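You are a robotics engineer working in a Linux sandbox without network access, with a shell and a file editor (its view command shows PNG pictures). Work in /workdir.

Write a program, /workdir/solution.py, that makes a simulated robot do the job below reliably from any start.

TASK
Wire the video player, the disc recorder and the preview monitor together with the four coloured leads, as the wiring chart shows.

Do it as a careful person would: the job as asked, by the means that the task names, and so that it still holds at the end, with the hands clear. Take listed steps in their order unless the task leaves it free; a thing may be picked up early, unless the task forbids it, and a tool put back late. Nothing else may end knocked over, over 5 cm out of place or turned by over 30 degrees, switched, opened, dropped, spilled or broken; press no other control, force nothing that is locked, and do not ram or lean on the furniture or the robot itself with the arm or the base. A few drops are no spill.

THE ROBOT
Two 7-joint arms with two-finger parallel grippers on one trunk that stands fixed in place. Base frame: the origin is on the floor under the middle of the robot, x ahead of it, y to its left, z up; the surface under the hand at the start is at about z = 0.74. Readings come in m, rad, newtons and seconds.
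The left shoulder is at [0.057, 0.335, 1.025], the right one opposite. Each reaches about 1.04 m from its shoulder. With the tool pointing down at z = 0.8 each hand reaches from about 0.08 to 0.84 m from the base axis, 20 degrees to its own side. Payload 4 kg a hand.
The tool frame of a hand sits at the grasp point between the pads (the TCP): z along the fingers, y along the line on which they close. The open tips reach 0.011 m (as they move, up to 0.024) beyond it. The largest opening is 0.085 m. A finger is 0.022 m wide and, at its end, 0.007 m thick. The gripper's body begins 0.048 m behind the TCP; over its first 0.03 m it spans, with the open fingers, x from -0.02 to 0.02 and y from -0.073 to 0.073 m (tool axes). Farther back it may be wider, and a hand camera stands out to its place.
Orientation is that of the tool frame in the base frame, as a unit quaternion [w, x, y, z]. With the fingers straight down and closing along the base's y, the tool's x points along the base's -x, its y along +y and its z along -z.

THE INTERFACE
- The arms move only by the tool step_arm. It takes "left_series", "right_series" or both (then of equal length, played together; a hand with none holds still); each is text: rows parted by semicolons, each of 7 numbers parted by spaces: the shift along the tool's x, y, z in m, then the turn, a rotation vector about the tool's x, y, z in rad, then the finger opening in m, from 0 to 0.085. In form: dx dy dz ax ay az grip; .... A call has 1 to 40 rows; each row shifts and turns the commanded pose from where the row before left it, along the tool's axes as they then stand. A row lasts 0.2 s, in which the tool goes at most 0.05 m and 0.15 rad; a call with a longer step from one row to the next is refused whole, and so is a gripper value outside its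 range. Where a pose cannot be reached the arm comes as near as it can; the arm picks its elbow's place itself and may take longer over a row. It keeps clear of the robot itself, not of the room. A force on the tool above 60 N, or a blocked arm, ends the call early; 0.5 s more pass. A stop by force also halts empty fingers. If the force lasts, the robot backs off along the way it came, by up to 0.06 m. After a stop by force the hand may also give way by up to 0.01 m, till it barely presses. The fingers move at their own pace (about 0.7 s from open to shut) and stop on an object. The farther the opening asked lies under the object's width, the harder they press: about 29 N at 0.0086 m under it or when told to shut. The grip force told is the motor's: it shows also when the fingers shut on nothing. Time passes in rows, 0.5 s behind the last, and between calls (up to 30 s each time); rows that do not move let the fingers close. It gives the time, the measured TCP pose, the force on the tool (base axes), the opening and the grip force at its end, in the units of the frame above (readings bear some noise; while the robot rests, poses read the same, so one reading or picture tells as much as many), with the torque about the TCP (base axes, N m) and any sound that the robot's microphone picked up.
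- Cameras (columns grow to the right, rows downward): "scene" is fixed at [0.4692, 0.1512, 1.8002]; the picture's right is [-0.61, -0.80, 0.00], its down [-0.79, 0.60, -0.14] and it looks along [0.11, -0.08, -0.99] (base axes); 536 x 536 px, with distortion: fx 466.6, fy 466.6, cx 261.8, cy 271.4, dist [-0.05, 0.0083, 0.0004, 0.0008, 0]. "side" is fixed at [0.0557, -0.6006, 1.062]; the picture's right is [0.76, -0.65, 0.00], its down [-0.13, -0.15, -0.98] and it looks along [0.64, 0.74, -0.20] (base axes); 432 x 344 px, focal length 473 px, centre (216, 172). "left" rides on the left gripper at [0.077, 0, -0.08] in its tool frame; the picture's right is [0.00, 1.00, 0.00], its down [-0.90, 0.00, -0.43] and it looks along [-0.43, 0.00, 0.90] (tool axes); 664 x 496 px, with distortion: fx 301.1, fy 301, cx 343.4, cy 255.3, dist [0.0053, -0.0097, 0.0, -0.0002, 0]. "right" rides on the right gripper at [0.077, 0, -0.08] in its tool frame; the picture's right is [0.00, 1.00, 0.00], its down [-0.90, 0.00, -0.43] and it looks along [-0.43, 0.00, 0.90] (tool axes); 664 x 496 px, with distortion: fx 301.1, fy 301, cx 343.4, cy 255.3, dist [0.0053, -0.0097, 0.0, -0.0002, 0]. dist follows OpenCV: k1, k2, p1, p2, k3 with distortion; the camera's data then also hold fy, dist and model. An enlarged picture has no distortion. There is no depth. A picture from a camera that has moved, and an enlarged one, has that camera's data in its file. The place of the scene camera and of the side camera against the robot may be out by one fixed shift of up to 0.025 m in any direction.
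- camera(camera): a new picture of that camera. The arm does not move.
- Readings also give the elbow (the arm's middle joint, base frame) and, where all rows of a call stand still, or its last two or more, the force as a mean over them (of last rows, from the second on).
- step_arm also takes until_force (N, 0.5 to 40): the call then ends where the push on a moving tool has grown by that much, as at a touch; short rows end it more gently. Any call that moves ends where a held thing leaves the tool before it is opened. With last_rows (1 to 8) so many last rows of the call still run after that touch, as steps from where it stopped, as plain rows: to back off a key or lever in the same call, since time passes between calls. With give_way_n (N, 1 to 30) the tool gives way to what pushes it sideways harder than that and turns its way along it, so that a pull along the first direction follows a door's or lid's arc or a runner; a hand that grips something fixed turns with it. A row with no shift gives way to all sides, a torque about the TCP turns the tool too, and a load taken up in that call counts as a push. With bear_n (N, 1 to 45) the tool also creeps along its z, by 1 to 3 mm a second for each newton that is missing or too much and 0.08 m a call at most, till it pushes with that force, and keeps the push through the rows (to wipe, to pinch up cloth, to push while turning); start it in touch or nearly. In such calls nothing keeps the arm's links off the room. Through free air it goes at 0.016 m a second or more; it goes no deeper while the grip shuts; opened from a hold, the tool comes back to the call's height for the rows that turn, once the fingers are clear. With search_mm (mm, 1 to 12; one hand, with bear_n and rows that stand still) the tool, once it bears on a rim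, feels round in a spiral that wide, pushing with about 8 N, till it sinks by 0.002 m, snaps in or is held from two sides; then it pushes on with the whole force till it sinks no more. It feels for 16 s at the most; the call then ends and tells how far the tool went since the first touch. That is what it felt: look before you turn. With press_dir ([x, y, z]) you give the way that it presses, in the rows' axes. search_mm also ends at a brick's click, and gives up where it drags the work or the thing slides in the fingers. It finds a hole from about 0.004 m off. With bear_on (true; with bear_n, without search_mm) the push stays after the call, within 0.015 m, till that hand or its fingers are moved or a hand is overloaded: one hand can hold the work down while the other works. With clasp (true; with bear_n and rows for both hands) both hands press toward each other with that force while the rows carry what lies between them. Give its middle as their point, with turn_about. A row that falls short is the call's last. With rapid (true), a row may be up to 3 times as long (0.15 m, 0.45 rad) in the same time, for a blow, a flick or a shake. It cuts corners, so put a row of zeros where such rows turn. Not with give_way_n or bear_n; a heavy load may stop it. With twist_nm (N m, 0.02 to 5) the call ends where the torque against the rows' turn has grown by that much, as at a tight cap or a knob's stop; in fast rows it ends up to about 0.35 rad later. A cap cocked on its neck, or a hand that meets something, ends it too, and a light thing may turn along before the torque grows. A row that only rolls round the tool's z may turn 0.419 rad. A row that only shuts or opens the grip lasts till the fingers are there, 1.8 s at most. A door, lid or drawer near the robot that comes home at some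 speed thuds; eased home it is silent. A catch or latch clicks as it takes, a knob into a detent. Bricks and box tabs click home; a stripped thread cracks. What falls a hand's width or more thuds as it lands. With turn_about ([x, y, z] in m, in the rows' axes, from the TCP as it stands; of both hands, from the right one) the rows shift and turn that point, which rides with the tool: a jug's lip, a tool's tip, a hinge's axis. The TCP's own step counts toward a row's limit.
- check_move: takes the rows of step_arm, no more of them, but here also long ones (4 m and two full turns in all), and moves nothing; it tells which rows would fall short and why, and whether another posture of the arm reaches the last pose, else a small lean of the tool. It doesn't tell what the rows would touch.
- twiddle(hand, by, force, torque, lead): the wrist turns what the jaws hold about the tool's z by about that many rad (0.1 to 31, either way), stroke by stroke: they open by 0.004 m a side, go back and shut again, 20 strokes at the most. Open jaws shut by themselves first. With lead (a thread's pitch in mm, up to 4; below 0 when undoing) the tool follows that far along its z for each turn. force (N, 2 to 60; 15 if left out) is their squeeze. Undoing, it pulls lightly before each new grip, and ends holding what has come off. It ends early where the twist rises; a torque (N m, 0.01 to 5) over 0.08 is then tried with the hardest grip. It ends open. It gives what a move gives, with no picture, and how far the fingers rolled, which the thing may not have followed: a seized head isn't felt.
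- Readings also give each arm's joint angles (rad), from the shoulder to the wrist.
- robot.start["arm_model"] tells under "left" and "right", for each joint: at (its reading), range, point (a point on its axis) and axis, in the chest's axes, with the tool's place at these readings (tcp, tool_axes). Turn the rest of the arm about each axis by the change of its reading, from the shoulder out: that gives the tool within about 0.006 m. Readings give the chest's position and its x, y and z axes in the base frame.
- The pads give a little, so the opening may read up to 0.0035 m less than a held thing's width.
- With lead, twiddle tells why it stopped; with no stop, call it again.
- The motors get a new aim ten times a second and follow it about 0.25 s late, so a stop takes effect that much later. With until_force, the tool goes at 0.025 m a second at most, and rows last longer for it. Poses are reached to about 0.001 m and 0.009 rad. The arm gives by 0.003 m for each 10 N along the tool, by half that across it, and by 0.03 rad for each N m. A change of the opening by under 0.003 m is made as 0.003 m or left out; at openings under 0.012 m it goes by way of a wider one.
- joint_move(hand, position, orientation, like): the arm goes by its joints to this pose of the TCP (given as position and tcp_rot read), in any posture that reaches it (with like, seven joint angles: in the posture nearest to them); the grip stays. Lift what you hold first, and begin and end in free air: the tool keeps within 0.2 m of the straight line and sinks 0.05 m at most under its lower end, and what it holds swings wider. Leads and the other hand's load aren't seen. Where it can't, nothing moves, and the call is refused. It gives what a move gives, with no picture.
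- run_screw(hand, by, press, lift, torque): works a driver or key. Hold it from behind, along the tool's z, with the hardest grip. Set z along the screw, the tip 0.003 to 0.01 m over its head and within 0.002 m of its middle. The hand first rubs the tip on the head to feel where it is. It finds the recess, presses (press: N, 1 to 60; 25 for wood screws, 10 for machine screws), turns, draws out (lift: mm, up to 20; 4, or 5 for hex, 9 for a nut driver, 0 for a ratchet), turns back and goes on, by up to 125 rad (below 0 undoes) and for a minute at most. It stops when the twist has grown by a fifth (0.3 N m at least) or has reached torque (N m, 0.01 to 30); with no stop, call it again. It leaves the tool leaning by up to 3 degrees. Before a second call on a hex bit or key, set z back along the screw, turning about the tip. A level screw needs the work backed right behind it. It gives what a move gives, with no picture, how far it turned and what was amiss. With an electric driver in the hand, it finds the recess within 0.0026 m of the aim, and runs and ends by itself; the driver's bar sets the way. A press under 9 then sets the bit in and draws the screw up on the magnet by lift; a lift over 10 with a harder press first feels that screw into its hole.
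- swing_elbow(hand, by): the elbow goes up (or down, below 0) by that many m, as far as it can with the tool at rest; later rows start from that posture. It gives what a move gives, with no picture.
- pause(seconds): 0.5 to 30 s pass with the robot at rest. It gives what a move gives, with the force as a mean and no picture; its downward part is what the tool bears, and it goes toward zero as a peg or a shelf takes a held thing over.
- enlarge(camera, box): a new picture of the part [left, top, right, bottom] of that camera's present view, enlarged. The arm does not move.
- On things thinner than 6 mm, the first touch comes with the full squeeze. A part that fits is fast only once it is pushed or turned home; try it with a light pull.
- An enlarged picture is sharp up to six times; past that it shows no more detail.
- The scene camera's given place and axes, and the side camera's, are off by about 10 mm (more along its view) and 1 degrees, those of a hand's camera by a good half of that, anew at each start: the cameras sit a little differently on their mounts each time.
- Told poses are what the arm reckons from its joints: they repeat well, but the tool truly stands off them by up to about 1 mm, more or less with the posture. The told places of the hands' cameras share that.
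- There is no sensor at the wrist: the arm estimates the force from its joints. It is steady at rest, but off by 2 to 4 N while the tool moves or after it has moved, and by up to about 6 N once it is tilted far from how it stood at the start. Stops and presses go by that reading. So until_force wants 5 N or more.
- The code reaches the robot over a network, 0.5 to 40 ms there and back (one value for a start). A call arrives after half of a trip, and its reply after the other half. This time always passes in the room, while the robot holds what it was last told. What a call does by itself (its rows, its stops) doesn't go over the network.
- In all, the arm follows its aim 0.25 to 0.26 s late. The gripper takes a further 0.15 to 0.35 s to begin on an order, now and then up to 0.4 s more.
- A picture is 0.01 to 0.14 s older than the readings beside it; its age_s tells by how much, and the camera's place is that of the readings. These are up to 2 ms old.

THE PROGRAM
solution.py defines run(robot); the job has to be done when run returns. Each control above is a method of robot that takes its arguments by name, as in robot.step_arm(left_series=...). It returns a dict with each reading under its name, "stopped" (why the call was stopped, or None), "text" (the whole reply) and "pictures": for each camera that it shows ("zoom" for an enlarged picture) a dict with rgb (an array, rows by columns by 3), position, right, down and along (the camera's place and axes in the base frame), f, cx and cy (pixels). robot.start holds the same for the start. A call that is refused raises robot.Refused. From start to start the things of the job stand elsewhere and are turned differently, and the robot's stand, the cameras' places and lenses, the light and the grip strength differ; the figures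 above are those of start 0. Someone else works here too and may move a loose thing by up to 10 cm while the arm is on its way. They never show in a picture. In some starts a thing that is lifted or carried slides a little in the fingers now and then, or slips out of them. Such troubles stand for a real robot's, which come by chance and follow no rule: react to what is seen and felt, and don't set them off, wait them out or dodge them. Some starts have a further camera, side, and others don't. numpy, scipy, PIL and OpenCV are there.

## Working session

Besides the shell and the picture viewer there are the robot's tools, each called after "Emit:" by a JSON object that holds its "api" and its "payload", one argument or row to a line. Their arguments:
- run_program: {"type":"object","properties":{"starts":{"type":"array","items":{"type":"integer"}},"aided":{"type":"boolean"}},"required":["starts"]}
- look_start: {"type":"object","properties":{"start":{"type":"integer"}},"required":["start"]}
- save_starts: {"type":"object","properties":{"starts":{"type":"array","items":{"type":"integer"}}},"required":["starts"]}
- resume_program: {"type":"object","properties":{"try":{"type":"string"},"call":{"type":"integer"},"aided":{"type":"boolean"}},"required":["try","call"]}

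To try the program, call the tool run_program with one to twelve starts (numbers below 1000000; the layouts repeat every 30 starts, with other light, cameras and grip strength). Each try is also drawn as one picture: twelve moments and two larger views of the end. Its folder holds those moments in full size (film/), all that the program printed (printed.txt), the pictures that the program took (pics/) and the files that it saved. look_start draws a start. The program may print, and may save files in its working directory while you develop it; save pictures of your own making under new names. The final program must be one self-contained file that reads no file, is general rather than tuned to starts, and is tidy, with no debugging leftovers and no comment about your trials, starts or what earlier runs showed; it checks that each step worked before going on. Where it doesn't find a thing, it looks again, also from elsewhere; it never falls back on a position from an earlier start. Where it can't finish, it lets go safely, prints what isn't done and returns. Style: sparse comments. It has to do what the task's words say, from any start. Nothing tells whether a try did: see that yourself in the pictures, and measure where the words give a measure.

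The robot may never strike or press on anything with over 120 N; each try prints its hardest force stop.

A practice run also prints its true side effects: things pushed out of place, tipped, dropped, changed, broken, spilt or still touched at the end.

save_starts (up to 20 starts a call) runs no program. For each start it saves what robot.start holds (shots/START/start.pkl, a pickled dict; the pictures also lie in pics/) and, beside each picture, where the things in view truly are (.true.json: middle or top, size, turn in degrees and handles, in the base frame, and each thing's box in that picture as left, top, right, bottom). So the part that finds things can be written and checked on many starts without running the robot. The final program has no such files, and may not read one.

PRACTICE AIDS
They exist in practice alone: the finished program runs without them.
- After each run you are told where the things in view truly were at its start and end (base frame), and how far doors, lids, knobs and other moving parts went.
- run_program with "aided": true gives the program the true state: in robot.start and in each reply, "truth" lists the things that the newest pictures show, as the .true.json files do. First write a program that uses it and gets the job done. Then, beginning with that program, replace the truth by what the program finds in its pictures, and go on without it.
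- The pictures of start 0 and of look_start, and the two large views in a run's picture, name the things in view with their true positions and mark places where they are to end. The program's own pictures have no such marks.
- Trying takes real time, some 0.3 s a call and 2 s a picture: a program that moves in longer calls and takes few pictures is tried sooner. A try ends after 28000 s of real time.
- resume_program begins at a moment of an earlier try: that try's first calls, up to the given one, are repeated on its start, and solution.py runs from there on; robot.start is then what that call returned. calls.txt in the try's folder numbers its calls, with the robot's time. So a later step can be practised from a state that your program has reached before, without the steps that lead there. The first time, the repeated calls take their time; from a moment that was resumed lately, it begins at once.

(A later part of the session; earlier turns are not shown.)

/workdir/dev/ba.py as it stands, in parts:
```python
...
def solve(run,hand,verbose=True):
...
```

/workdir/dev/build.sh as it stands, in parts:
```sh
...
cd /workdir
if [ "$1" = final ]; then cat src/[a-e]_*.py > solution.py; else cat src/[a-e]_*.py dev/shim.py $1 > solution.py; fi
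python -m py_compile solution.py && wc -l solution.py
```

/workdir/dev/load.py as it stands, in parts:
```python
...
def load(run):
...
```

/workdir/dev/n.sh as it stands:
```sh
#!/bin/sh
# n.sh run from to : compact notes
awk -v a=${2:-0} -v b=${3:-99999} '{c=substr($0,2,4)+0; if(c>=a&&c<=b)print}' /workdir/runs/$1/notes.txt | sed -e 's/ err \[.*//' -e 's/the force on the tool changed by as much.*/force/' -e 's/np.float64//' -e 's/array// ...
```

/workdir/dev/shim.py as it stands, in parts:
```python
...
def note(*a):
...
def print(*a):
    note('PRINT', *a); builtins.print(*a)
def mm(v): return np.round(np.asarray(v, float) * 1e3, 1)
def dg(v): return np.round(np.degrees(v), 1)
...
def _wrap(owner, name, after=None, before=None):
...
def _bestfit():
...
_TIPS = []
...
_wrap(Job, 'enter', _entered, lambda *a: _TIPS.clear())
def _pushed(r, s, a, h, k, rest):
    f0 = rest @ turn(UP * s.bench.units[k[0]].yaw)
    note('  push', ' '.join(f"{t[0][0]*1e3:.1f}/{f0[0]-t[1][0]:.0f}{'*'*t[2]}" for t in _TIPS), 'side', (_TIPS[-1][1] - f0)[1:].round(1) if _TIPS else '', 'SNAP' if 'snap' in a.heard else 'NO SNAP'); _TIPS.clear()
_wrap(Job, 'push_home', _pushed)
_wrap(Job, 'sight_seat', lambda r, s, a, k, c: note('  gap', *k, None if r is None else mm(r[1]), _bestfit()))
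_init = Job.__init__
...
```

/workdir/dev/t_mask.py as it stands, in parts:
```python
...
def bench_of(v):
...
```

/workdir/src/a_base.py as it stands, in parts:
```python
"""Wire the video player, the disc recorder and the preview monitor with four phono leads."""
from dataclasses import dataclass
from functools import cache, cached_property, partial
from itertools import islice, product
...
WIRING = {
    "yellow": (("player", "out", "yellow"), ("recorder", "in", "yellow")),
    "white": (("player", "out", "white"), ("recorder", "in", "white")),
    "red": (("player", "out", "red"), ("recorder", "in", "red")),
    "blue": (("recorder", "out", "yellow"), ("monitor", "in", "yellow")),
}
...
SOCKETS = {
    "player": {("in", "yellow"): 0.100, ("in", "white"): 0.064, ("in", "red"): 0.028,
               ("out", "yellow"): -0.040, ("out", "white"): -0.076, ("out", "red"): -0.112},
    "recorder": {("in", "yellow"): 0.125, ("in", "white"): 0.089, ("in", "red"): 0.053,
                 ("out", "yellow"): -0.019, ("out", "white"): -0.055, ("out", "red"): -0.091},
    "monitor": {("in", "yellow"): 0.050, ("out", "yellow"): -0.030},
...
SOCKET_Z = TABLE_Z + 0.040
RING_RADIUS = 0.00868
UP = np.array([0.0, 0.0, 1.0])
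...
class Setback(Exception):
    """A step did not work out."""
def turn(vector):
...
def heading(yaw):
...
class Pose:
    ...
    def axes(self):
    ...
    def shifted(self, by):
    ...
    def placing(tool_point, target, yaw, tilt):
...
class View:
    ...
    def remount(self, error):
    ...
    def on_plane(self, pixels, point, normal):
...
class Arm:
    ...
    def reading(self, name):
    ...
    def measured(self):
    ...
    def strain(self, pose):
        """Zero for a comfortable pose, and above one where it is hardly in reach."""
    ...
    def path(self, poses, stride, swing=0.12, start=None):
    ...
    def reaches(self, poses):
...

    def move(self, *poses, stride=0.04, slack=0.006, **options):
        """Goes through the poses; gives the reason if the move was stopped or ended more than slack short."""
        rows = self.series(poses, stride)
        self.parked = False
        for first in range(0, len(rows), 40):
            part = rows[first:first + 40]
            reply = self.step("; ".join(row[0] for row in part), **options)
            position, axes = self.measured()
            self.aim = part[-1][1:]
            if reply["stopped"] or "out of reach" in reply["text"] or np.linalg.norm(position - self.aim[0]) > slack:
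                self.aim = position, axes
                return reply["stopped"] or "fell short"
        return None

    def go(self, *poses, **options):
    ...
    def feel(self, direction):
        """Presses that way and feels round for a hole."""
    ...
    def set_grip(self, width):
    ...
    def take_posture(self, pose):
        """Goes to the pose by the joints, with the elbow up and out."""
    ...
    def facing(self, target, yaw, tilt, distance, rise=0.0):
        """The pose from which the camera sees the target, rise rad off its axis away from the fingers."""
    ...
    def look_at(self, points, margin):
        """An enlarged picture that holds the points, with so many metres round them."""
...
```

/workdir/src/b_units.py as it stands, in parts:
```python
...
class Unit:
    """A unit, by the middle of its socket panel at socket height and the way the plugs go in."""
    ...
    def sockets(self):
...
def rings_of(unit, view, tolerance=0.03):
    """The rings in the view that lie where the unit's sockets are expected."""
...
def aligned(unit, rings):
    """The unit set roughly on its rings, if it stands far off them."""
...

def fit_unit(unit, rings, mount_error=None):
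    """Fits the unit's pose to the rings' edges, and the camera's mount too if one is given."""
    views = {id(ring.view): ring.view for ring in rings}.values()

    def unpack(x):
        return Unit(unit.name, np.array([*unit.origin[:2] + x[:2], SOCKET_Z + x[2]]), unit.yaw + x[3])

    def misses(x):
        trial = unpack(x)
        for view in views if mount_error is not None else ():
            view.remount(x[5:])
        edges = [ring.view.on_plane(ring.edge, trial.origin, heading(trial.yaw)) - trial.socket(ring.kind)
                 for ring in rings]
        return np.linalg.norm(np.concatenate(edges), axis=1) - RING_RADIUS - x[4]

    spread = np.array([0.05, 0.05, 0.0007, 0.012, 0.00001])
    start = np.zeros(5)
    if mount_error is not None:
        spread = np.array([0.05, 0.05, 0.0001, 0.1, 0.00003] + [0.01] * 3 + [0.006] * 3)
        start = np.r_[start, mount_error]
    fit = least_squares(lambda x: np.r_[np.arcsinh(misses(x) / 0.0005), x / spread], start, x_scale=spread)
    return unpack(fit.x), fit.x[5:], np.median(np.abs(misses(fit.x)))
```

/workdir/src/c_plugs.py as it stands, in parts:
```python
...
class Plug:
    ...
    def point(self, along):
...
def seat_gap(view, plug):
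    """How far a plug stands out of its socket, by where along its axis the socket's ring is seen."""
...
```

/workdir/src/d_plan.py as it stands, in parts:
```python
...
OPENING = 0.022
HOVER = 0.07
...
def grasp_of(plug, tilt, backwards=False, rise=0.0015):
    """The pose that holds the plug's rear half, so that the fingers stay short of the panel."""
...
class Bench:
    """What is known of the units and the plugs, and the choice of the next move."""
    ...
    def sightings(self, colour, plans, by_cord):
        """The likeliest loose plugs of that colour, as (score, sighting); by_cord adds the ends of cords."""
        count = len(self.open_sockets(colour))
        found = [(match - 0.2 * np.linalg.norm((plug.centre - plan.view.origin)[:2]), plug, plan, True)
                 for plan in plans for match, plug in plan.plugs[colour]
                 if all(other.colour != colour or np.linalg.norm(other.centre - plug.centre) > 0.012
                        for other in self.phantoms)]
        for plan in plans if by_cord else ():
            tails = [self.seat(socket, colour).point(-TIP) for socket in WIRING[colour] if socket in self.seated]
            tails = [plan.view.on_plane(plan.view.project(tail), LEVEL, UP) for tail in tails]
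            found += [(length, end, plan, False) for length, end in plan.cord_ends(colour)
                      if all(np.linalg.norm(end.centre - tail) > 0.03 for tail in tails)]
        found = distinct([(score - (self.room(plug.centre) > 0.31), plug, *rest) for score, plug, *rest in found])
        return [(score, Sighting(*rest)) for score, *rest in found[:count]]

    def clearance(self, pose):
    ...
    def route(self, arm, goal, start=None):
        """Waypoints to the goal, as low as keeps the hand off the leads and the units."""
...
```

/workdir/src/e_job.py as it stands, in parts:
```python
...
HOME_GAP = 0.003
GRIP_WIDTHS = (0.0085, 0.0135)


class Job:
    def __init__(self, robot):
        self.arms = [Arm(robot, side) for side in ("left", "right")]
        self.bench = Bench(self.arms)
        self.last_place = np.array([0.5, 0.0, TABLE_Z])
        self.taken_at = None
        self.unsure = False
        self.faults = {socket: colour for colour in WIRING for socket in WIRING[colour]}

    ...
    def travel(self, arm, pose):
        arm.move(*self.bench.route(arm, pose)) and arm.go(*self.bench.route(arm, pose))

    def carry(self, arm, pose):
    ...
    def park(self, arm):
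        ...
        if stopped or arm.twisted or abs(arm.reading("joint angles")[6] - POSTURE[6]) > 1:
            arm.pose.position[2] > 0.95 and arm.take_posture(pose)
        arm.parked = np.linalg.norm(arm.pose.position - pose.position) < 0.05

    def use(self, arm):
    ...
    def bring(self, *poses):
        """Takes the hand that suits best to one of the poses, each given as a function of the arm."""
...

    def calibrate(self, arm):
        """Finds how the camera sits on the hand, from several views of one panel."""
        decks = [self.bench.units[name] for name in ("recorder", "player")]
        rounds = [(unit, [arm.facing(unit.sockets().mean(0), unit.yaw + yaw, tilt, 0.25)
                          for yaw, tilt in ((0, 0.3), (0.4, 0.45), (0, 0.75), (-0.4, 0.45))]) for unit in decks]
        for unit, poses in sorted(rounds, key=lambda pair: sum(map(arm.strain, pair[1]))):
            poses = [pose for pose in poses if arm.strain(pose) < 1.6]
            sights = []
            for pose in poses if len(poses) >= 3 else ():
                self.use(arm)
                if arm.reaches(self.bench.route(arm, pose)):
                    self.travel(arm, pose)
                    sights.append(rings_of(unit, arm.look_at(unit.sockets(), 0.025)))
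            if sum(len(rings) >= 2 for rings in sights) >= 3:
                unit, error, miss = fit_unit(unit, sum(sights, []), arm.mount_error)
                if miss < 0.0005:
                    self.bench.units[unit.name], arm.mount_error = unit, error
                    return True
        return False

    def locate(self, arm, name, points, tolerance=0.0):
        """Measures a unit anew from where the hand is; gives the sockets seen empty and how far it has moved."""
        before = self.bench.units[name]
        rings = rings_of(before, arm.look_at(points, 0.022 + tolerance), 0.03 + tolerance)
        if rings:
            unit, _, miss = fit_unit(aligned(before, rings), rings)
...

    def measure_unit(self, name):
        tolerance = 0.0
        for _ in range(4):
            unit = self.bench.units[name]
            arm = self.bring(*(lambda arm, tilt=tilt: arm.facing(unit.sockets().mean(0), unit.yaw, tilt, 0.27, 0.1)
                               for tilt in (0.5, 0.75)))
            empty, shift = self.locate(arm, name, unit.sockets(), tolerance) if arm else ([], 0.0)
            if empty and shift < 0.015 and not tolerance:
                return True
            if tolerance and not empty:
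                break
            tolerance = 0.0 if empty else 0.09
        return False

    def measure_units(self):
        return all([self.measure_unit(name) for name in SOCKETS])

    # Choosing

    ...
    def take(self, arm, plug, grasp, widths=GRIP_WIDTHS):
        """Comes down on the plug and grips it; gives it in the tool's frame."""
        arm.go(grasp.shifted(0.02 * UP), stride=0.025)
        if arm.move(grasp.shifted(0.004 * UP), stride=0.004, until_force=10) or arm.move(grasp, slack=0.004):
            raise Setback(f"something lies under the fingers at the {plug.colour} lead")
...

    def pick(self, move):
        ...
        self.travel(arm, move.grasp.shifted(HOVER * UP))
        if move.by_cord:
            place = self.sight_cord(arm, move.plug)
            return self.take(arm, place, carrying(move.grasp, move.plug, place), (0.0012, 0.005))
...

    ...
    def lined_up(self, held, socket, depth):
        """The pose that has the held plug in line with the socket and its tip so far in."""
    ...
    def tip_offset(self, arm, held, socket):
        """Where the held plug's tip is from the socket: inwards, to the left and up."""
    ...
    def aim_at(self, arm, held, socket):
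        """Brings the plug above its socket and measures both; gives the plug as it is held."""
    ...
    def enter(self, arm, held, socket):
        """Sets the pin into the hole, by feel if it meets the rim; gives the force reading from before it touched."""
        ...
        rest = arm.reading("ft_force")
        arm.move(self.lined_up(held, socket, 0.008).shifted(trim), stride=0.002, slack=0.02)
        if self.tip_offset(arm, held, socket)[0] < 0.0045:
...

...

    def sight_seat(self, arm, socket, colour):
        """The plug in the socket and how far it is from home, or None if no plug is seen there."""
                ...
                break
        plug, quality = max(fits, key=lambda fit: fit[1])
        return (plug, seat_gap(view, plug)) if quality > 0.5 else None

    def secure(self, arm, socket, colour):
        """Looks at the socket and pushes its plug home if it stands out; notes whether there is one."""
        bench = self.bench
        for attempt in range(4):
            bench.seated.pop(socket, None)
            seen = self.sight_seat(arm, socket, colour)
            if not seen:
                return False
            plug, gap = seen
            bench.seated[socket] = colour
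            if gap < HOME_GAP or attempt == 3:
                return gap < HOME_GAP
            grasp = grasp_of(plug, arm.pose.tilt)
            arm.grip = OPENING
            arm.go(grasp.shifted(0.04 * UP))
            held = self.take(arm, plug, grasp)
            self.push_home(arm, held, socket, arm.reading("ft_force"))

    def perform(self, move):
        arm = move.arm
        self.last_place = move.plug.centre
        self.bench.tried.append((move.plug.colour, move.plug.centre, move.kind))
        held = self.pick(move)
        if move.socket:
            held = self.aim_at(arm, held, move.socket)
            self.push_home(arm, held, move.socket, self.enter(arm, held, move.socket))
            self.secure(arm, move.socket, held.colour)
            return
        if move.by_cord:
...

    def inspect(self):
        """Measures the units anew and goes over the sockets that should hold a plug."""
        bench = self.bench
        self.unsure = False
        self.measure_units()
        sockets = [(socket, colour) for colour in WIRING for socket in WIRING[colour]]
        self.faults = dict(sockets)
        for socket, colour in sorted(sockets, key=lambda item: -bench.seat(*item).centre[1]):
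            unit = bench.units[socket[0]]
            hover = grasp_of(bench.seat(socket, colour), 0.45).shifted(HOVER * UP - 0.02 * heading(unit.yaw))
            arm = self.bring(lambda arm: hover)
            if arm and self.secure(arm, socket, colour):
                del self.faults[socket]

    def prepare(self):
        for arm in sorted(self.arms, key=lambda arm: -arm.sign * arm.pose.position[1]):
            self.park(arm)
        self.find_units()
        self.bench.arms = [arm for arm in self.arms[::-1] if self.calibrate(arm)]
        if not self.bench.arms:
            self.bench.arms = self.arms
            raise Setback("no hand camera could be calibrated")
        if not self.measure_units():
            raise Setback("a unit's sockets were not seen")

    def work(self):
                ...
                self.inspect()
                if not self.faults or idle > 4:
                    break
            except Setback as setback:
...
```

```bash
cd /workdir && python dev/show.py 020_start1 5 0.6 74,77,106,244,326,477,660,754,687,626 crop; dev/n.sh 020_start1 0 110 400 | grep -E "unit|picked|held"; grep -E "^\[ ?(7[0-9]|10[0-9]|24[0-9]) " runs/020_start1/notes.txt | grep -E "picked|held" | sed 's/.*q /q /'
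```

```text
[ 27 31s] unit recorder 24 rings; moved [ 6.3 -3.6 0.3] -0.0 z 780.3 miss 0.2 [-0.3 -0.1 0.1] [-0.8 -3. 0.6]
[ 40 43s] unit player 24 rings; moved [ 7.8 6. -0.4] -0.4 z 779.6 miss 0.2 [-0.5 -0.5 0.1] [ 7.4 2.8 -5.1]
[ 45 59s] unit player 6 rings; moved [ 0.5 -0. 0.3] 0.0 z 779.9 miss 0.1
[ 48 62s] unit recorder 6 rings; moved [0.2 2.5 0.2] -0.4 z 780.5 miss 0.2
[ 52 68s] unit monitor 2 rings; moved [ 0.4 0.1 -0.5] -0.0 z 779.5 miss 0.0
[ 71 90s] picked c [-1.8 0. 24. ] tilt 22.0 yaw 0.0 w 12.4 F 26.6 [-3. 2. 2.] q 1.00/2
[ 74 104s] held c [-4. 0.9 23.6] tilt 22.0 yaw -0.0 w 12.0 q 0.20/10
[ 77 106s] held c [-2.3 -0.9 24.5] tilt 31.1 yaw 0.1 w 12.0 q 0.28/10
[103 146s] picked c [-2.6 0. 24.2] tilt 21.9 yaw 0.0 w 12.4 F 26.6 [-1. 1. -0.] q 1.00/2
[106 157s] held c [ 1. -0.7 25. ] tilt 20.4 yaw -0.1 w 12.4 q 0.36/10
[109 159s] held c [-3.2 -0.4 24.1] tilt 21.9 yaw 0.2 w 12.4 q 0.32/10
q 1.00/2 err [1.5 4.5 0.1] tilt 90
q 0.20/10 err [3.3 0.2 0.4] tilt 68
q 0.28/10 err [ 1.8 -1.2 -0.7] tilt 80
q 1.00/2 err [0.9 4.2 0.1] tilt 90
q 0.36/10 err [-1.8 -1.6 -1.8] tilt 68
q 0.32/10 err [ 2.8 -2.   2.4] tilt 79
q 1.00/2 err [0.4 4.5 0.1] tilt 90
q 0.44/10 err [ 1.5 -1.5  1.3] tilt 68
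q 0.43/10 err [-0.1 -0.5 -1.4] tilt 80
```

View /workdir/dev/v.png

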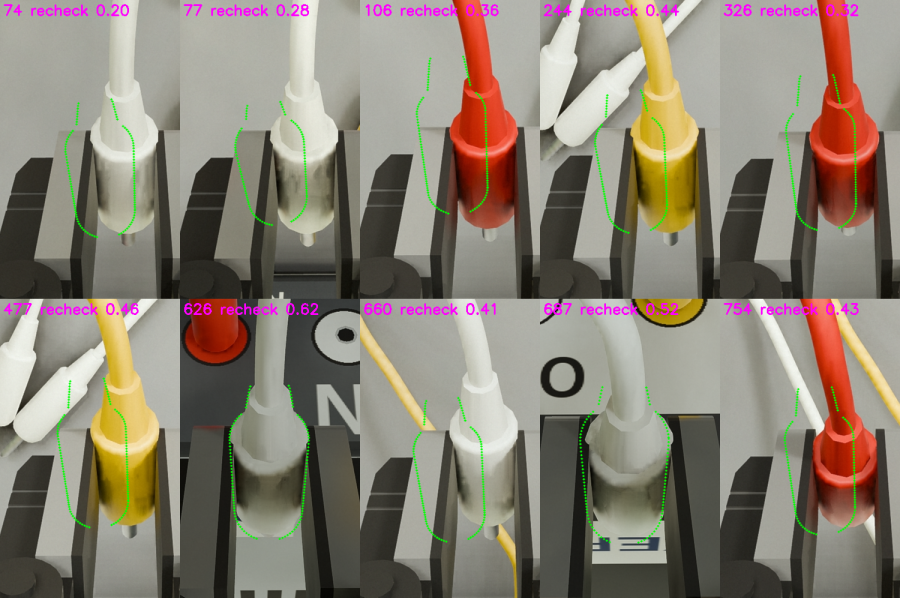

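```bash
cd /workdir && for r in runs/010* runs/014* runs/015* runs/020*; do echo -n "${r#runs/} "; grep -E "unit .* rings.*\] \[" $r/notes.txt | head -2 | sed -e 's/.*unit //' -e 's/rings; moved \[[^]]*\]//' -e 's/  */ /g' | tr '\n' '|'; echo; done; dev/n.sh 020_start1 0 45; sed -n 28,42p runs/020_start1/calls.txt | cut -c1-150
```

```text
010_start0 
010_start1 
010_start2 
010_start29 
010_start3 
010_start4 
010_start5 
010_start6 
010_start7 
010_start8 
014_start13 recorder 18 0.1 z 779.9 miss 0.1 [ 0.8 -0.3 -0.7] [ 6.6 -1.1 6.2]|recorder 24 0.0 z 779.8 miss 0.2 [-0.2 -0.3 -0.1] [ 3.4 -6.4 2.5]|
014_start15 recorder 24 -0.8 z 779.6 miss 0.2 [ 0.4 0. -0.6] [-1.7 -2.5 8.6]|recorder 24 0.0 z 779.9 miss 0.2 [-0. -0.4 0.4] [-7.5 -3.9 5.1]|
015_start0 recorder 24 0.2 z 779.9 miss 0.1 [0.3 0.4 0.3] [ 2.8 0.7 -6.9]|recorder 24 0.0 z 779.8 miss 0.1 [-0.4 0.3 -0.1] [-1.5 3. 2.1]|
015_start1 recorder 18 -0.0 z 780.2 miss 0.2 [-0.3 -0.1 0.1] [-0.9 -2.5 1.2]|player 24 -0.3 z 779.7 miss 0.2 [-0.4 -0. 0.2] [ 1.7 3. -5.5]|
015_start18 recorder 18 0.7 z 779.9 miss 0.1 [ 0.4 0.1 -0.2] [ 4.2 -2.1 3.2]|recorder 24 0.3 z 779.7 miss 0.2 [ 0.3 0.1 -0.2] [ 5.2 -3.2 2.8]|
015_start2 recorder 18 0.5 z 780.1 miss 0.1 [-0. -0.3 -0.2] [ 7.6 -1.1 2.7]|player 24 0.5 z 779.7 miss 0.1 [ 0.2 -0. -0.3] [-2.5 -5.2 7.7]|
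015_start3 recorder 18 -1.0 z 780.2 miss 0.1 [ 0.3 -0.1 0.4] [ 0.8 1.8 -4.4]|recorder 24 0.1 z 780.3 miss 0.2 [ 0.4 -0.6 0.4] [-1.2 0.7 2.3]|
015_start4 recorder 18 0.5 z 779.8 miss 0.2 [ 0. -0.1 0. ] [3.9 2.2 2.9]|player 24 0.4 z 779.8 miss 0.1 [ 0.1 -0.3 -0.2] [-0.7 2.6 -6.7]|
015_start5 recorder 24 0.1 z 780.1 miss 0.2 [ 0.1 -0.4 -0.2] [-0.3 3. -2.4]|recorder 24 -0.1 z 779.5 miss 0.2 [-0.2 -0.3 -0.1] [ 1. -2.5 -4.8]|
015_start6 recorder 18 -0.2 z 779.9 miss 0.2 [-0.1 -0.1 -0. ] [-2.2 1.5 3.2]|recorder 24 0.0 z 779.9 miss 0.2 [ 0.6 -0.1 0. ] [0.3 0. 2.4]|
020_start1 recorder 24 -0.0 z 780.3 miss 0.2 [-0.3 -0.1 0.1] [-0.8 -3. 0.6]|player 24 -0.4 z 779.6 miss 0.2 [-0.5 -0.5 0.1] [ 7.4 2.8 -5.1]|
020_start18 recorder 24 0.4 z 780.0 miss 0.1 [ 0.2 0. -0.2] [ 4.5 -2.6 3.3]|
020_start5 recorder 24 0.1 z 780.1 miss 0.2 [ 0.1 -0.5 -0.1] [ 0.1 3.5 -2. ]|recorder 24 0.1 z 779.7 miss 0.1 [-0.1 -0.1 -0.1] [-0.6 -2.2 -5.2]|
020_start6 recorder 24 -0.2 z 780.6 miss 0.3 [-0.1 -0. 0.1] [-2.4 1.2 2.7]|recorder 24 0.1 z 780.1 miss 0.2 [ 0.6 -0.1 0. ] [0.9 0.1 2.4]|
[ 17 17s] SHORT ['right hand out of reach, approached as far as the arm can: row 7 (row 7: joint 3, 7 at its end (1 is at the shoulder); short by 0.014 m and 0.017 rad)']
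[ 18 23s] posture right True
[ 27 31s] unit recorder 24 rings; moved [ 6.3 -3.6 0.3] -0.0 z 780.3 miss 0.2 [-0.3 -0.1 0.1] [-0.8 -3. 0.6]
[ 40 43s] unit player 24 rings; moved [ 7.8 6. -0.4] -0.4 z 779.6 miss 0.2 [-0.5 -0.5 0.1] [ 7.4 2.8 -5.1]
[ 42 56s] posture left True
[ 45 59s] unit player 6 rings; moved [ 0.5 -0. 0.3] 0.0 z 779.9 miss 0.1
28 34.0 s step_arm
29 34.0 s check_move
30 36.5 s step_arm
31 36.5 s enlarge
32 36.6 s check_move
33 38.3 s step_arm
34 38.3 s enlarge
35 38.4 s check_move
36 40.6 s step_arm
37 40.6 s enlarge
38 40.7 s check_move
39 43.3 s step_arm
40 43.3 s enlarge
41 46.0 s step_arm
42 56.4 s joint_move
```

```bash
cd /workdir && cat > dev/t_cal.py <<'E'
import sys; sys.path.insert(0,'/workdir/dev')
from t_plan import *
st=pickle.load(open('/workdir/shots/0/start.pkl','rb'))
arm=Arm(types.SimpleNamespace(start=st),'left')
unit=Unit('recorder',np.array([0.66,0,0.78]),0.0); b=Bench([]); b.units={'recorder':unit}
def feat(poses,x,noise):
    u=Unit('recorder',unit.origin+[x[6],x[7],0],x[8]); out=[]
    for p,n in zip(poses,noise):
        A=p.axes@turn(n[3:]); P=p.position+n[:3]
        C=A@arm.camera_axes; o=P+A@arm.camera_position+C@x[3:6]; C=C@turn(x[:3])
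        q=(u.sockets()-o)@C; d=((unit.sockets()-p.position-p.axes@arm.camera_position)@p.axes@arm.camera_axes)
        ok=np.abs(d[:,0]/d[:,2])<0.95
        out.append((q[:,:2]/q[:,2:]*d[:,2:])[ok].ravel())
    return np.concatenate(out)
def jac(f,n): return np.column_stack([(f(e*1e-5)-f(-e*1e-5))/2e-5 for e in np.eye(n)])
def work(x,dist):  # error of a point near the fingers, across the line of sight
    pt=arm.camera_axes.T@(np.array([0,0,dist])-arm.camera_position); return turn(x[:3])@pt+x[3:6]-pt
def rate(name,views,model):
    poses=[arm.facing(unit.sockets().mean(0),y,t,d,r) for y,t,d,r in views]; n=len(poses); Z=np.zeros((n,6))
    J=jac(lambda x:feat(poses,x,Z),9); G=jac(lambda z:feat(poses,np.zeros(9),z.reshape(n,6)),6*n)
    Sn=np.diag(np.tile([0.0004]*3+[0.002]*3,n)**2); Rr=G@Sn@G.T+np.eye(len(J))*0.0001**2
    P=np.diag(np.array([0.006]*3+[0.004]*3+[.05]*3)**2)
    W=np.linalg.inv(Rr) if model else np.eye(len(J))/0.0001**2
    K=np.linalg.solve(J.T@W@J+np.linalg.inv(P),J.T@W); E=np.eye(9)-K@J; C=E@P@E.T+K@Rr@K.T
    s=''
    for dist in (0.024,0.094):
        H=jac(lambda x:work(x,dist),9); s+=str((np.sqrt(np.diag(H@C@H.T))*1e3).round(1))
    print(f'{name:22s}',model,s,'clear',round(min(b.clearance(p) for p in poses),3),'z',[round(p.position[2],2) for p in poses])
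old=[(0,0.3,.25,0),(0.4,0.45,.25,0),(0,0.75,.25,0),(-0.4,0.45,.25,0)]
for m in (0,1):
    rate('old',old,m)
    rate('near+far',[(0,0.3,.35,0),(0.4,0.45,.25,0),(0,0.75,.25,0),(-0.4,0.45,.25,0),(0,0.45,.17,0.15)],m)
    rate('near3',[(0,0.3,.33,0),(0.5,0.45,.18,0.15),(0,0.8,.2,0.1),(-0.5,0.45,.18,0.15),(0,0.25,.17,0.15)],m)
    rate('near4',[(0.6,0.35,.18,0.15),(0,0.8,.2,0.1),(-0.6,0.35,.18,0.15),(0,0.25,.17,0.15)],m)
    rate('near4b',[(0.6,0.3,.18,0.0),(0,0.8,.2,0.0),(-0.6,0.3,.18,0.0),(0,0.15,.19,0.0),(0,0.45,.33,0)],m)
E
python dev/t_cal.py
```

```text
old                    0 [1.7 0.8 0.6][1.5 0.6 0.7] clear 0.091 z [np.float64(0.91), np.float64(0.9), np.float64(0.87), np.float64(0.9)]
near+far               0 [1.4 0.7 0.7][1.3 0.6 0.7] clear 0.028 z [np.float64(0.98), np.float64(0.9), np.float64(0.87), np.float64(0.9), np.float64(0.87)]
near3                  0 [0.8 0.5 0.5][0.8 0.4 0.5] clear 0.027 z [np.float64(0.97), np.float64(0.87), np.float64(0.86), np.float64(0.87), np.float64(0.87)]
near4                  0 [0.7 0.5 0.5][0.6 0.4 0.4] clear 0.027 z [np.float64(0.88), np.float64(0.86), np.float64(0.88), np.float64(0.87)]
near4b                 0 [0.7 0.5 0.4][0.6 0.4 0.4] clear 0.021 z [np.float64(0.86), np.float64(0.84), np.float64(0.86), np.float64(0.87), np.float64(0.95)]
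old                    1 [0.9 0.6 0.6][0.9 0.5 0.6] clear 0.091 z [np.float64(0.91), np.float64(0.9), np.float64(0.87), np.float64(0.9)]
near+far               1 [0.9 0.5 0.6][0.9 0.5 0.6] clear 0.028 z [np.float64(0.98), np.float64(0.9), np.float64(0.87), np.float64(0.9), np.float64(0.87)]
near3                  1 [0.6 0.4 0.4][0.6 0.4 0.4] clear 0.027 z [np.float64(0.97), np.float64(0.87), np.float64(0.86), np.float64(0.87), np.float64(0.87)]
near4                  1 [0.6 0.3 0.4][0.5 0.3 0.4] clear 0.027 z [np.float64(0.88), np.float64(0.86), np.float64(0.88), np.float64(0.87)]
near4b                 1 [0.5 0.4 0.4][0.5 0.3 0.4] clear 0.021 z [np.float64(0.86), np.float64(0.84), np.float64(0.86), np.float64(0.87), np.float64(0.95)]
```

```bash
cd /workdir && cat > dev/ed.py <<'E'
class F:
    def __init__(s,path): s.path='/workdir/'+path; s.s=open(s.path).read()
    def __enter__(s): return s
    def __exit__(s,t,*a):
        if t is None: open(s.path,'w').write(s.s)
    def sub(s,old,new):
        assert s.s.count(old)==1,(old,s.s.count(old)); s.s=s.s.replace(old,new)
    def between(s,a,b,new):
        i=s.s.index(a); j=s.s.index(b,i) if b else len(s.s); s.s=s.s[:i]+new+s.s[j:]
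E
python - <<'E'
import sys; sys.path.insert(0,'dev'); from ed import F
with F('src/a_base.py') as f:
    f.sub('''            if reply["stopped"] or "out of reach" in reply["text"] or np.linalg.norm(position - self.aim[0]) > slack:''',
'''            miss = np.linalg.norm(position - self.aim[0]) + 0.1 * Rotation.from_matrix(axes.T @ self.aim[1]).magnitude()
            if reply["stopped"] or "out of reach" in reply["text"] or miss > slack:''')
    f.sub('stride=0.04, slack=0.006,','stride=0.04, slack=0.008,')
    f.sub('from dataclasses import dataclass\n','from collections import Counter\nfrom dataclasses import dataclass\n')
with F('src/b_units.py') as f:
    f.between('def fit_unit(',None,'''def fit_unit(unit, rings, mount_error=None):
    """Fits the unit's pose to the rings' edges; given a camera's mount, that too, with a little play in each view."""
    views = [] if mount_error is None else list(dict.fromkeys(ring.view for ring in rings))

    def unpack(x):
        return Unit(unit.name, np.array([*unit.origin[:2] + x[:2], SOCKET_Z + x[2]]), unit.yaw + x[3])

    def misses(x):
        trial = unpack(x)
        for view, play in zip(views, x[11:].reshape(-1, 6)):
            view.remount(x[5:11] + play)
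        normal = heading(trial.yaw)
        edges = [ring.view.on_plane(ring.edge, trial.origin, normal) - trial.socket(ring.kind) for ring in rings]
        return np.linalg.norm(np.concatenate(edges), axis=1) - RING_RADIUS - x[4]

    spread, start = np.array([0.05, 0.05, 0.0007, 0.008, 0.00001]), np.zeros(5)
    if views:
        mount, play = np.repeat([0.008, 0.005], 3), np.repeat([0.002, 0.0005], 3)
        spread = np.r_[0.05, 0.05, 0.0001, 0.1, 0.00003, mount, np.tile(play, len(views))]
        start = np.r_[start, mount_error, np.zeros(6 * len(views))]
    fit = least_squares(lambda x: np.r_[np.arcsinh(misses(x) / 0.0005), x / spread], start, x_scale=spread, max_nfev=60)
    return unpack(fit.x), fit.x[5:11], np.median(np.abs(misses(fit.x)))
''')
with F('src/d_plan.py') as f:
    f.sub("for socket in WIRING[colour] if socket in self.seated]\n            tails","for socket in WIRING[colour]]\n            tails")
with F('src/e_job.py') as f:
    f.sub('''        arm.move(*self.bench.route(arm, pose)) and arm.go(*self.bench.route(arm, pose))
''','''        if arm.move(*self.bench.route(arm, pose), slack=0.0035):
            arm.go(*self.bench.route(arm, pose))
''')
    f.sub('''            arm.pose.position[2] > 0.95 and arm.take_posture(pose)
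''','''            if arm.pose.position[2] > 0.95:
                arm.take_posture(pose)
''')
    f.between('    def calibrate(','    def locate(','''    def calibrate(self, arm):
        """Finds how the camera sits on the hand, from several views of one panel."""
        def poses(name):
            unit = self.bench.units[name]
            return [arm.facing(unit.sockets().mean(0), unit.yaw + yaw, *rest) for yaw, *rest in CALIBRATION_VIEWS]

        for name in sorted(("recorder", "player"), key=lambda name: sum(map(arm.strain, poses(name)))):
            usable, sights = [index for index, pose in enumerate(poses(name)) if arm.strain(pose) < 1.6], []
            for index in usable if len(usable) >= 4 else ():
                unit, pose = self.bench.units[name], poses(name)[index]
                self.use(arm)
                if self.bench.clearance(pose) > 0.018 and arm.reaches(self.bench.route(arm, pose)):
                    self.travel(arm, pose)
                    rings = rings_of(unit, arm.look_at(unit.sockets(), 0.025))
                    if len(rings) >= 3:
                        sights.append(rings)
                        self.bench.units[name] = aligned(unit, rings)
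            if len(sights) >= 4:
                unit, error, miss = fit_unit(self.bench.units[name], sum(sights, []), arm.mount_error)
                if miss < 0.0005:
                    self.bench.units[name], arm.mount_error = unit, error
                    return True
        return False

''')
    f.sub('GRIP_WIDTHS = (0.0085, 0.0135)\n','''GRIP_WIDTHS = (0.0085, 0.0135)
# Each as yaw, tilt, distance and rise.
CALIBRATION_VIEWS = ((0, 0.3, 0.31, 0), (0.55, 0.4, 0.19, 0.15), (0, 0.75, 0.21, 0.1), (0, 0.25, 0.18, 0.15),
                     (-0.55, 0.4, 0.19, 0.15))
''')
    f.between('    def measure_unit(','    # Choosing','''    def measure_unit(self, name):
        """Looks at a unit's whole panel, and further round if it is not there; gives the sockets seen empty."""
        tolerance = 0.0
        for _ in range(4):
            unit = self.bench.units[name]
            arm = self.bring(*(lambda arm, tilt=tilt: arm.facing(unit.sockets().mean(0), unit.yaw, tilt, 0.27, 0.1)
                               for tilt in (0.5, 0.75)))
            empty, shift = self.locate(arm, name, unit.sockets(), tolerance) if arm else ([], 0.0)
            if empty and shift < 0.015 and not tolerance:
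                return empty
            if tolerance and not empty:
                break
            tolerance = 0.0 if empty else 0.09
        return []

''')
    f.sub('''        if not self.measure_units():
''','''        if not all(map(self.measure_unit, SOCKETS)):
''')
    f.sub('arm.move(grasp, slack=0.004)','arm.move(grasp, slack=0.005)')
    f.between('        arm.move(self.lined_up(held, socket, 0.008)','    def sight_seat(','''        arm.move(self.lined_up(held, socket, 0.009).shifted(trim), stride=0.002, slack=0.03)
        if self.tip_offset(arm, held, socket)[0] < 0.0018:
            arm.move(self.lined_up(held, socket, -0.002).shifted(trim), stride=0.004, slack=0.03)
            arm.feel(frame[:, 0])
            if self.tip_offset(arm, held, socket)[0] < 0.0035:
                arm.move(arm.pose.shifted(-0.025 * frame[:, 0]), stride=0.005)
                raise Setback(f"the {held.colour} plug does not find its socket")
        return rest

    def push_home(self, arm, held, socket, gap, rest):
        """Pushes the plug in by small steps until it snaps, rocking it so that it takes less than would shift the unit."""
        frame = turn(UP * self.bench.units[socket[0]].yaw)
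        start, pin = arm.measured()[0], held.point(TIP - 0.007)
        arm.heard = ""
        for _ in range(16):
            force = (arm.reading("ft_force") - rest) @ frame
            if "snap" in arm.heard or force[0] < -22 or (arm.measured()[0] - start) @ frame[:, 0] > max(gap, 0.004) + 0.004:
                break
            pose = arm.pose.shifted(frame @ [0.0025 if force[0] > -7 else 0.0015, *0.0003 * force[1:].clip(-4, 4)])
            rocking = [Pose.placing(pin, pose.position + pose.axes @ pin, pose.yaw + yaw, pose.tilt + tilt)
                       for yaw, tilt in ((0, 0.04), (0.045, 0), (0, -0.04), (-0.045, 0), (0, 0)) if force[0] < -7]
            if arm.move(pose, *rocking, slack=0.04):
                break
        arm.move(Pose(arm.measured()[0], arm.pose.yaw, arm.pose.tilt), stride=0.005, slack=0.04)
        arm.set_grip(OPENING)
        arm.move(arm.pose.shifted(frame @ [-0.006, 0, 0.02]), arm.pose.shifted(frame @ [-0.02, 0, HOVER]), stride=0.02)

''')
    f.between('        plug, quality = max(fits, key=lambda fit: fit[1])\n        return (plug, seat_gap','        if move.by_cord:\n            arm.move(','''        plug, quality = max(fits, key=lambda fit: fit[1])
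        return (plug, seat_gap(view, plug)) if quality > 0.5 else (None, np.inf)

    def plug_in(self, arm, held, socket):
        held = self.aim_at(arm, held, socket)
        self.unsure = True
        rest = self.enter(arm, held, socket)
        self.push_home(arm, held, socket, TIP - SEAT - self.tip_offset(arm, held, socket)[0], rest)
        plug, gap = self.sight_seat(arm, socket, held.colour)
        if plug:
            self.bench.seated[socket] = held.colour
            shift = np.linalg.norm((plug.centre - self.bench.seat(socket, held.colour).centre)[:2])
            self.unsure = gap > HOME_GAP or shift > 0.003

    def push_again(self, arm, plug, socket, gap):
        self.pushes[socket] += 1
        self.unsure = True
        grasp = grasp_of(plug, arm.pose.tilt)
        arm.grip = OPENING
        arm.go(grasp.shifted(0.04 * UP))
        held = self.take(arm, plug, grasp)
        self.push_home(arm, held, socket, gap, arm.reading("ft_force"))

    def perform(self, move):
        arm = move.arm
        self.last_place = move.plug.centre
        self.bench.tried.append((move.plug.colour, move.plug.centre, move.kind))
        held = self.pick(move)
        if move.socket:
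            return self.plug_in(arm, held, move.socket)
''')
    f.between('    def inspect(','    def prepare(','''    def inspect(self):
        """Measures the units anew, looks at every plug that is in a socket and pushes home one that stands out."""
        bench = self.bench
        empty = [socket for name in SOCKETS for socket in self.measure_unit(name)]
        self.faults = {socket: colour for colour in WIRING for socket in WIRING[colour]}
        bench.seated = {socket: colour for socket, colour in bench.seated.items() if socket not in empty}
        self.unsure = False
        for socket, colour in sorted(self.faults.items(), key=lambda item: -bench.seat(*item).centre[1]):
            if socket in empty:
                continue
            bench.seated.pop(socket, None)
            for tilt, back in ((0.45, 0.02), (0.6, 0.05)):
                seat = bench.seat(socket, colour)
                arm = self.bring(lambda arm: grasp_of(seat, tilt).shifted(HOVER * UP - back * heading(seat.yaw)))
                plug, gap = self.sight_seat(arm, socket, colour) if arm else (None, np.inf)
                if gap < HOME_GAP:
                    del self.faults[socket]
                    break
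            if plug and gap > HOME_GAP and self.pushes[socket] < 4:
                self.push_again(arm, plug, socket, gap)
            if plug:
                bench.seated[socket] = colour

''')
    f.sub('''        self.taken_at = None
''','''        self.taken_at = None
        self.pushes = Counter()
''')
    f.sub("grasp = grasp_of(plug, arm.pose.tilt)","grasp = grasp_of(plug, 0.49)")
    f.sub('''                if not self.faults or idle > 4:
''','''                if not self.unsure and (not self.faults or idle > 3):
''')
with F('dev/shim.py') as f:
    f.sub("def _pushed(r, s, a, h, k, rest):\n","""_PUSH = []
_wrap(Arm, 'move', lambda r, a, *p, **k: k.get('slack') == 0.04 and _PUSH.append((a.measured()[0], a.reading('ft_force'), 'snap' in a.heard, len(p) > 1)))
def _pushed(r, s, a, h, k, gap, rest):
    d = heading(s.bench.units[k[0]].yaw)
    note('  push', mm(gap), ' '.join(f"{(t[0]-_S['p0'])@d*1e3:.1f}/{(rest-t[1])@d:.0f}{'r'*t[3]}{'*'*t[2]}" for t in _PUSH[:-1]), 'SNAP' if 'snap' in a.heard else 'NO SNAP'); _TIPS.clear(); _PUSH.clear()
def _unused(r, s, a, h, k, rest):
""")
    f.sub("_wrap(Job, 'push_home', _pushed)","_wrap(Job, 'push_home', _pushed, lambda s, a, *r: _S.update(p0=a.measured()[0]))")
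    f.sub("None if r is None else mm(r[1]), _bestfit()","mm(r[1]), r[0] and mm((r[0].centre - s.bench.seat(k, c).centre) @ r[0].axes), _bestfit()")
    f.sub("    note('PRINT', *a); builtins.print(*a)","    note('PRINT', *a)\n    if not str(a[0]).startswith('Trying'): builtins.print(*a)")
E
dev/build.sh; python - <<'E'
import sys,time; sys.path.insert(0,'/workdir/dev')
from t_mask import *
np.set_printoptions(suppress=True,precision=1)
for run in ('020_start1','015_start1','015_start3'):
    L,V=load('runs/'+run)
    for side in ('left','right'):
        W=[v for v in V if v.log['tag']=='calibrate' and v.log['side']==side]
        b=bench_of(W[0]); best=max(((u,sum((rings_of(u,v) for v in W),[])) for u in b.units.values()),key=lambda p:len(p[1])); t=time.time()
        u,e,m=fit_unit(*best,np.zeros(6)); print(run,side,np.degrees(e[:3]),e[3:]*1e3,round(m*1e3,2),round(time.time()-t,1))
E
```

```text
1487 solution.py
020_start1 left [-0.2 -0.  -0. ] [ 3.8  4.3 -5.8] 0.06 0.2
020_start1 right [ 0.  -0.1  0.1] [-1.2 -1.7  0.8] 0.11 0.3
015_start1 left [-0.1  0.  -0. ] [ 2.3  4.2 -6.1] 0.06 0.2
015_start1 right [ 0.2 -0.2  0. ] [ 0.1 -0.3  1.3] 0.11 0.1
015_start3 left [ 0.6 -0.4  0.3] [-2.   1.3  2.4] 0.1 0.3
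015_start3 right [ 0.8 -0.1  0.3] [ 0.4  3.8 -4. ] 0.1 0.1
```

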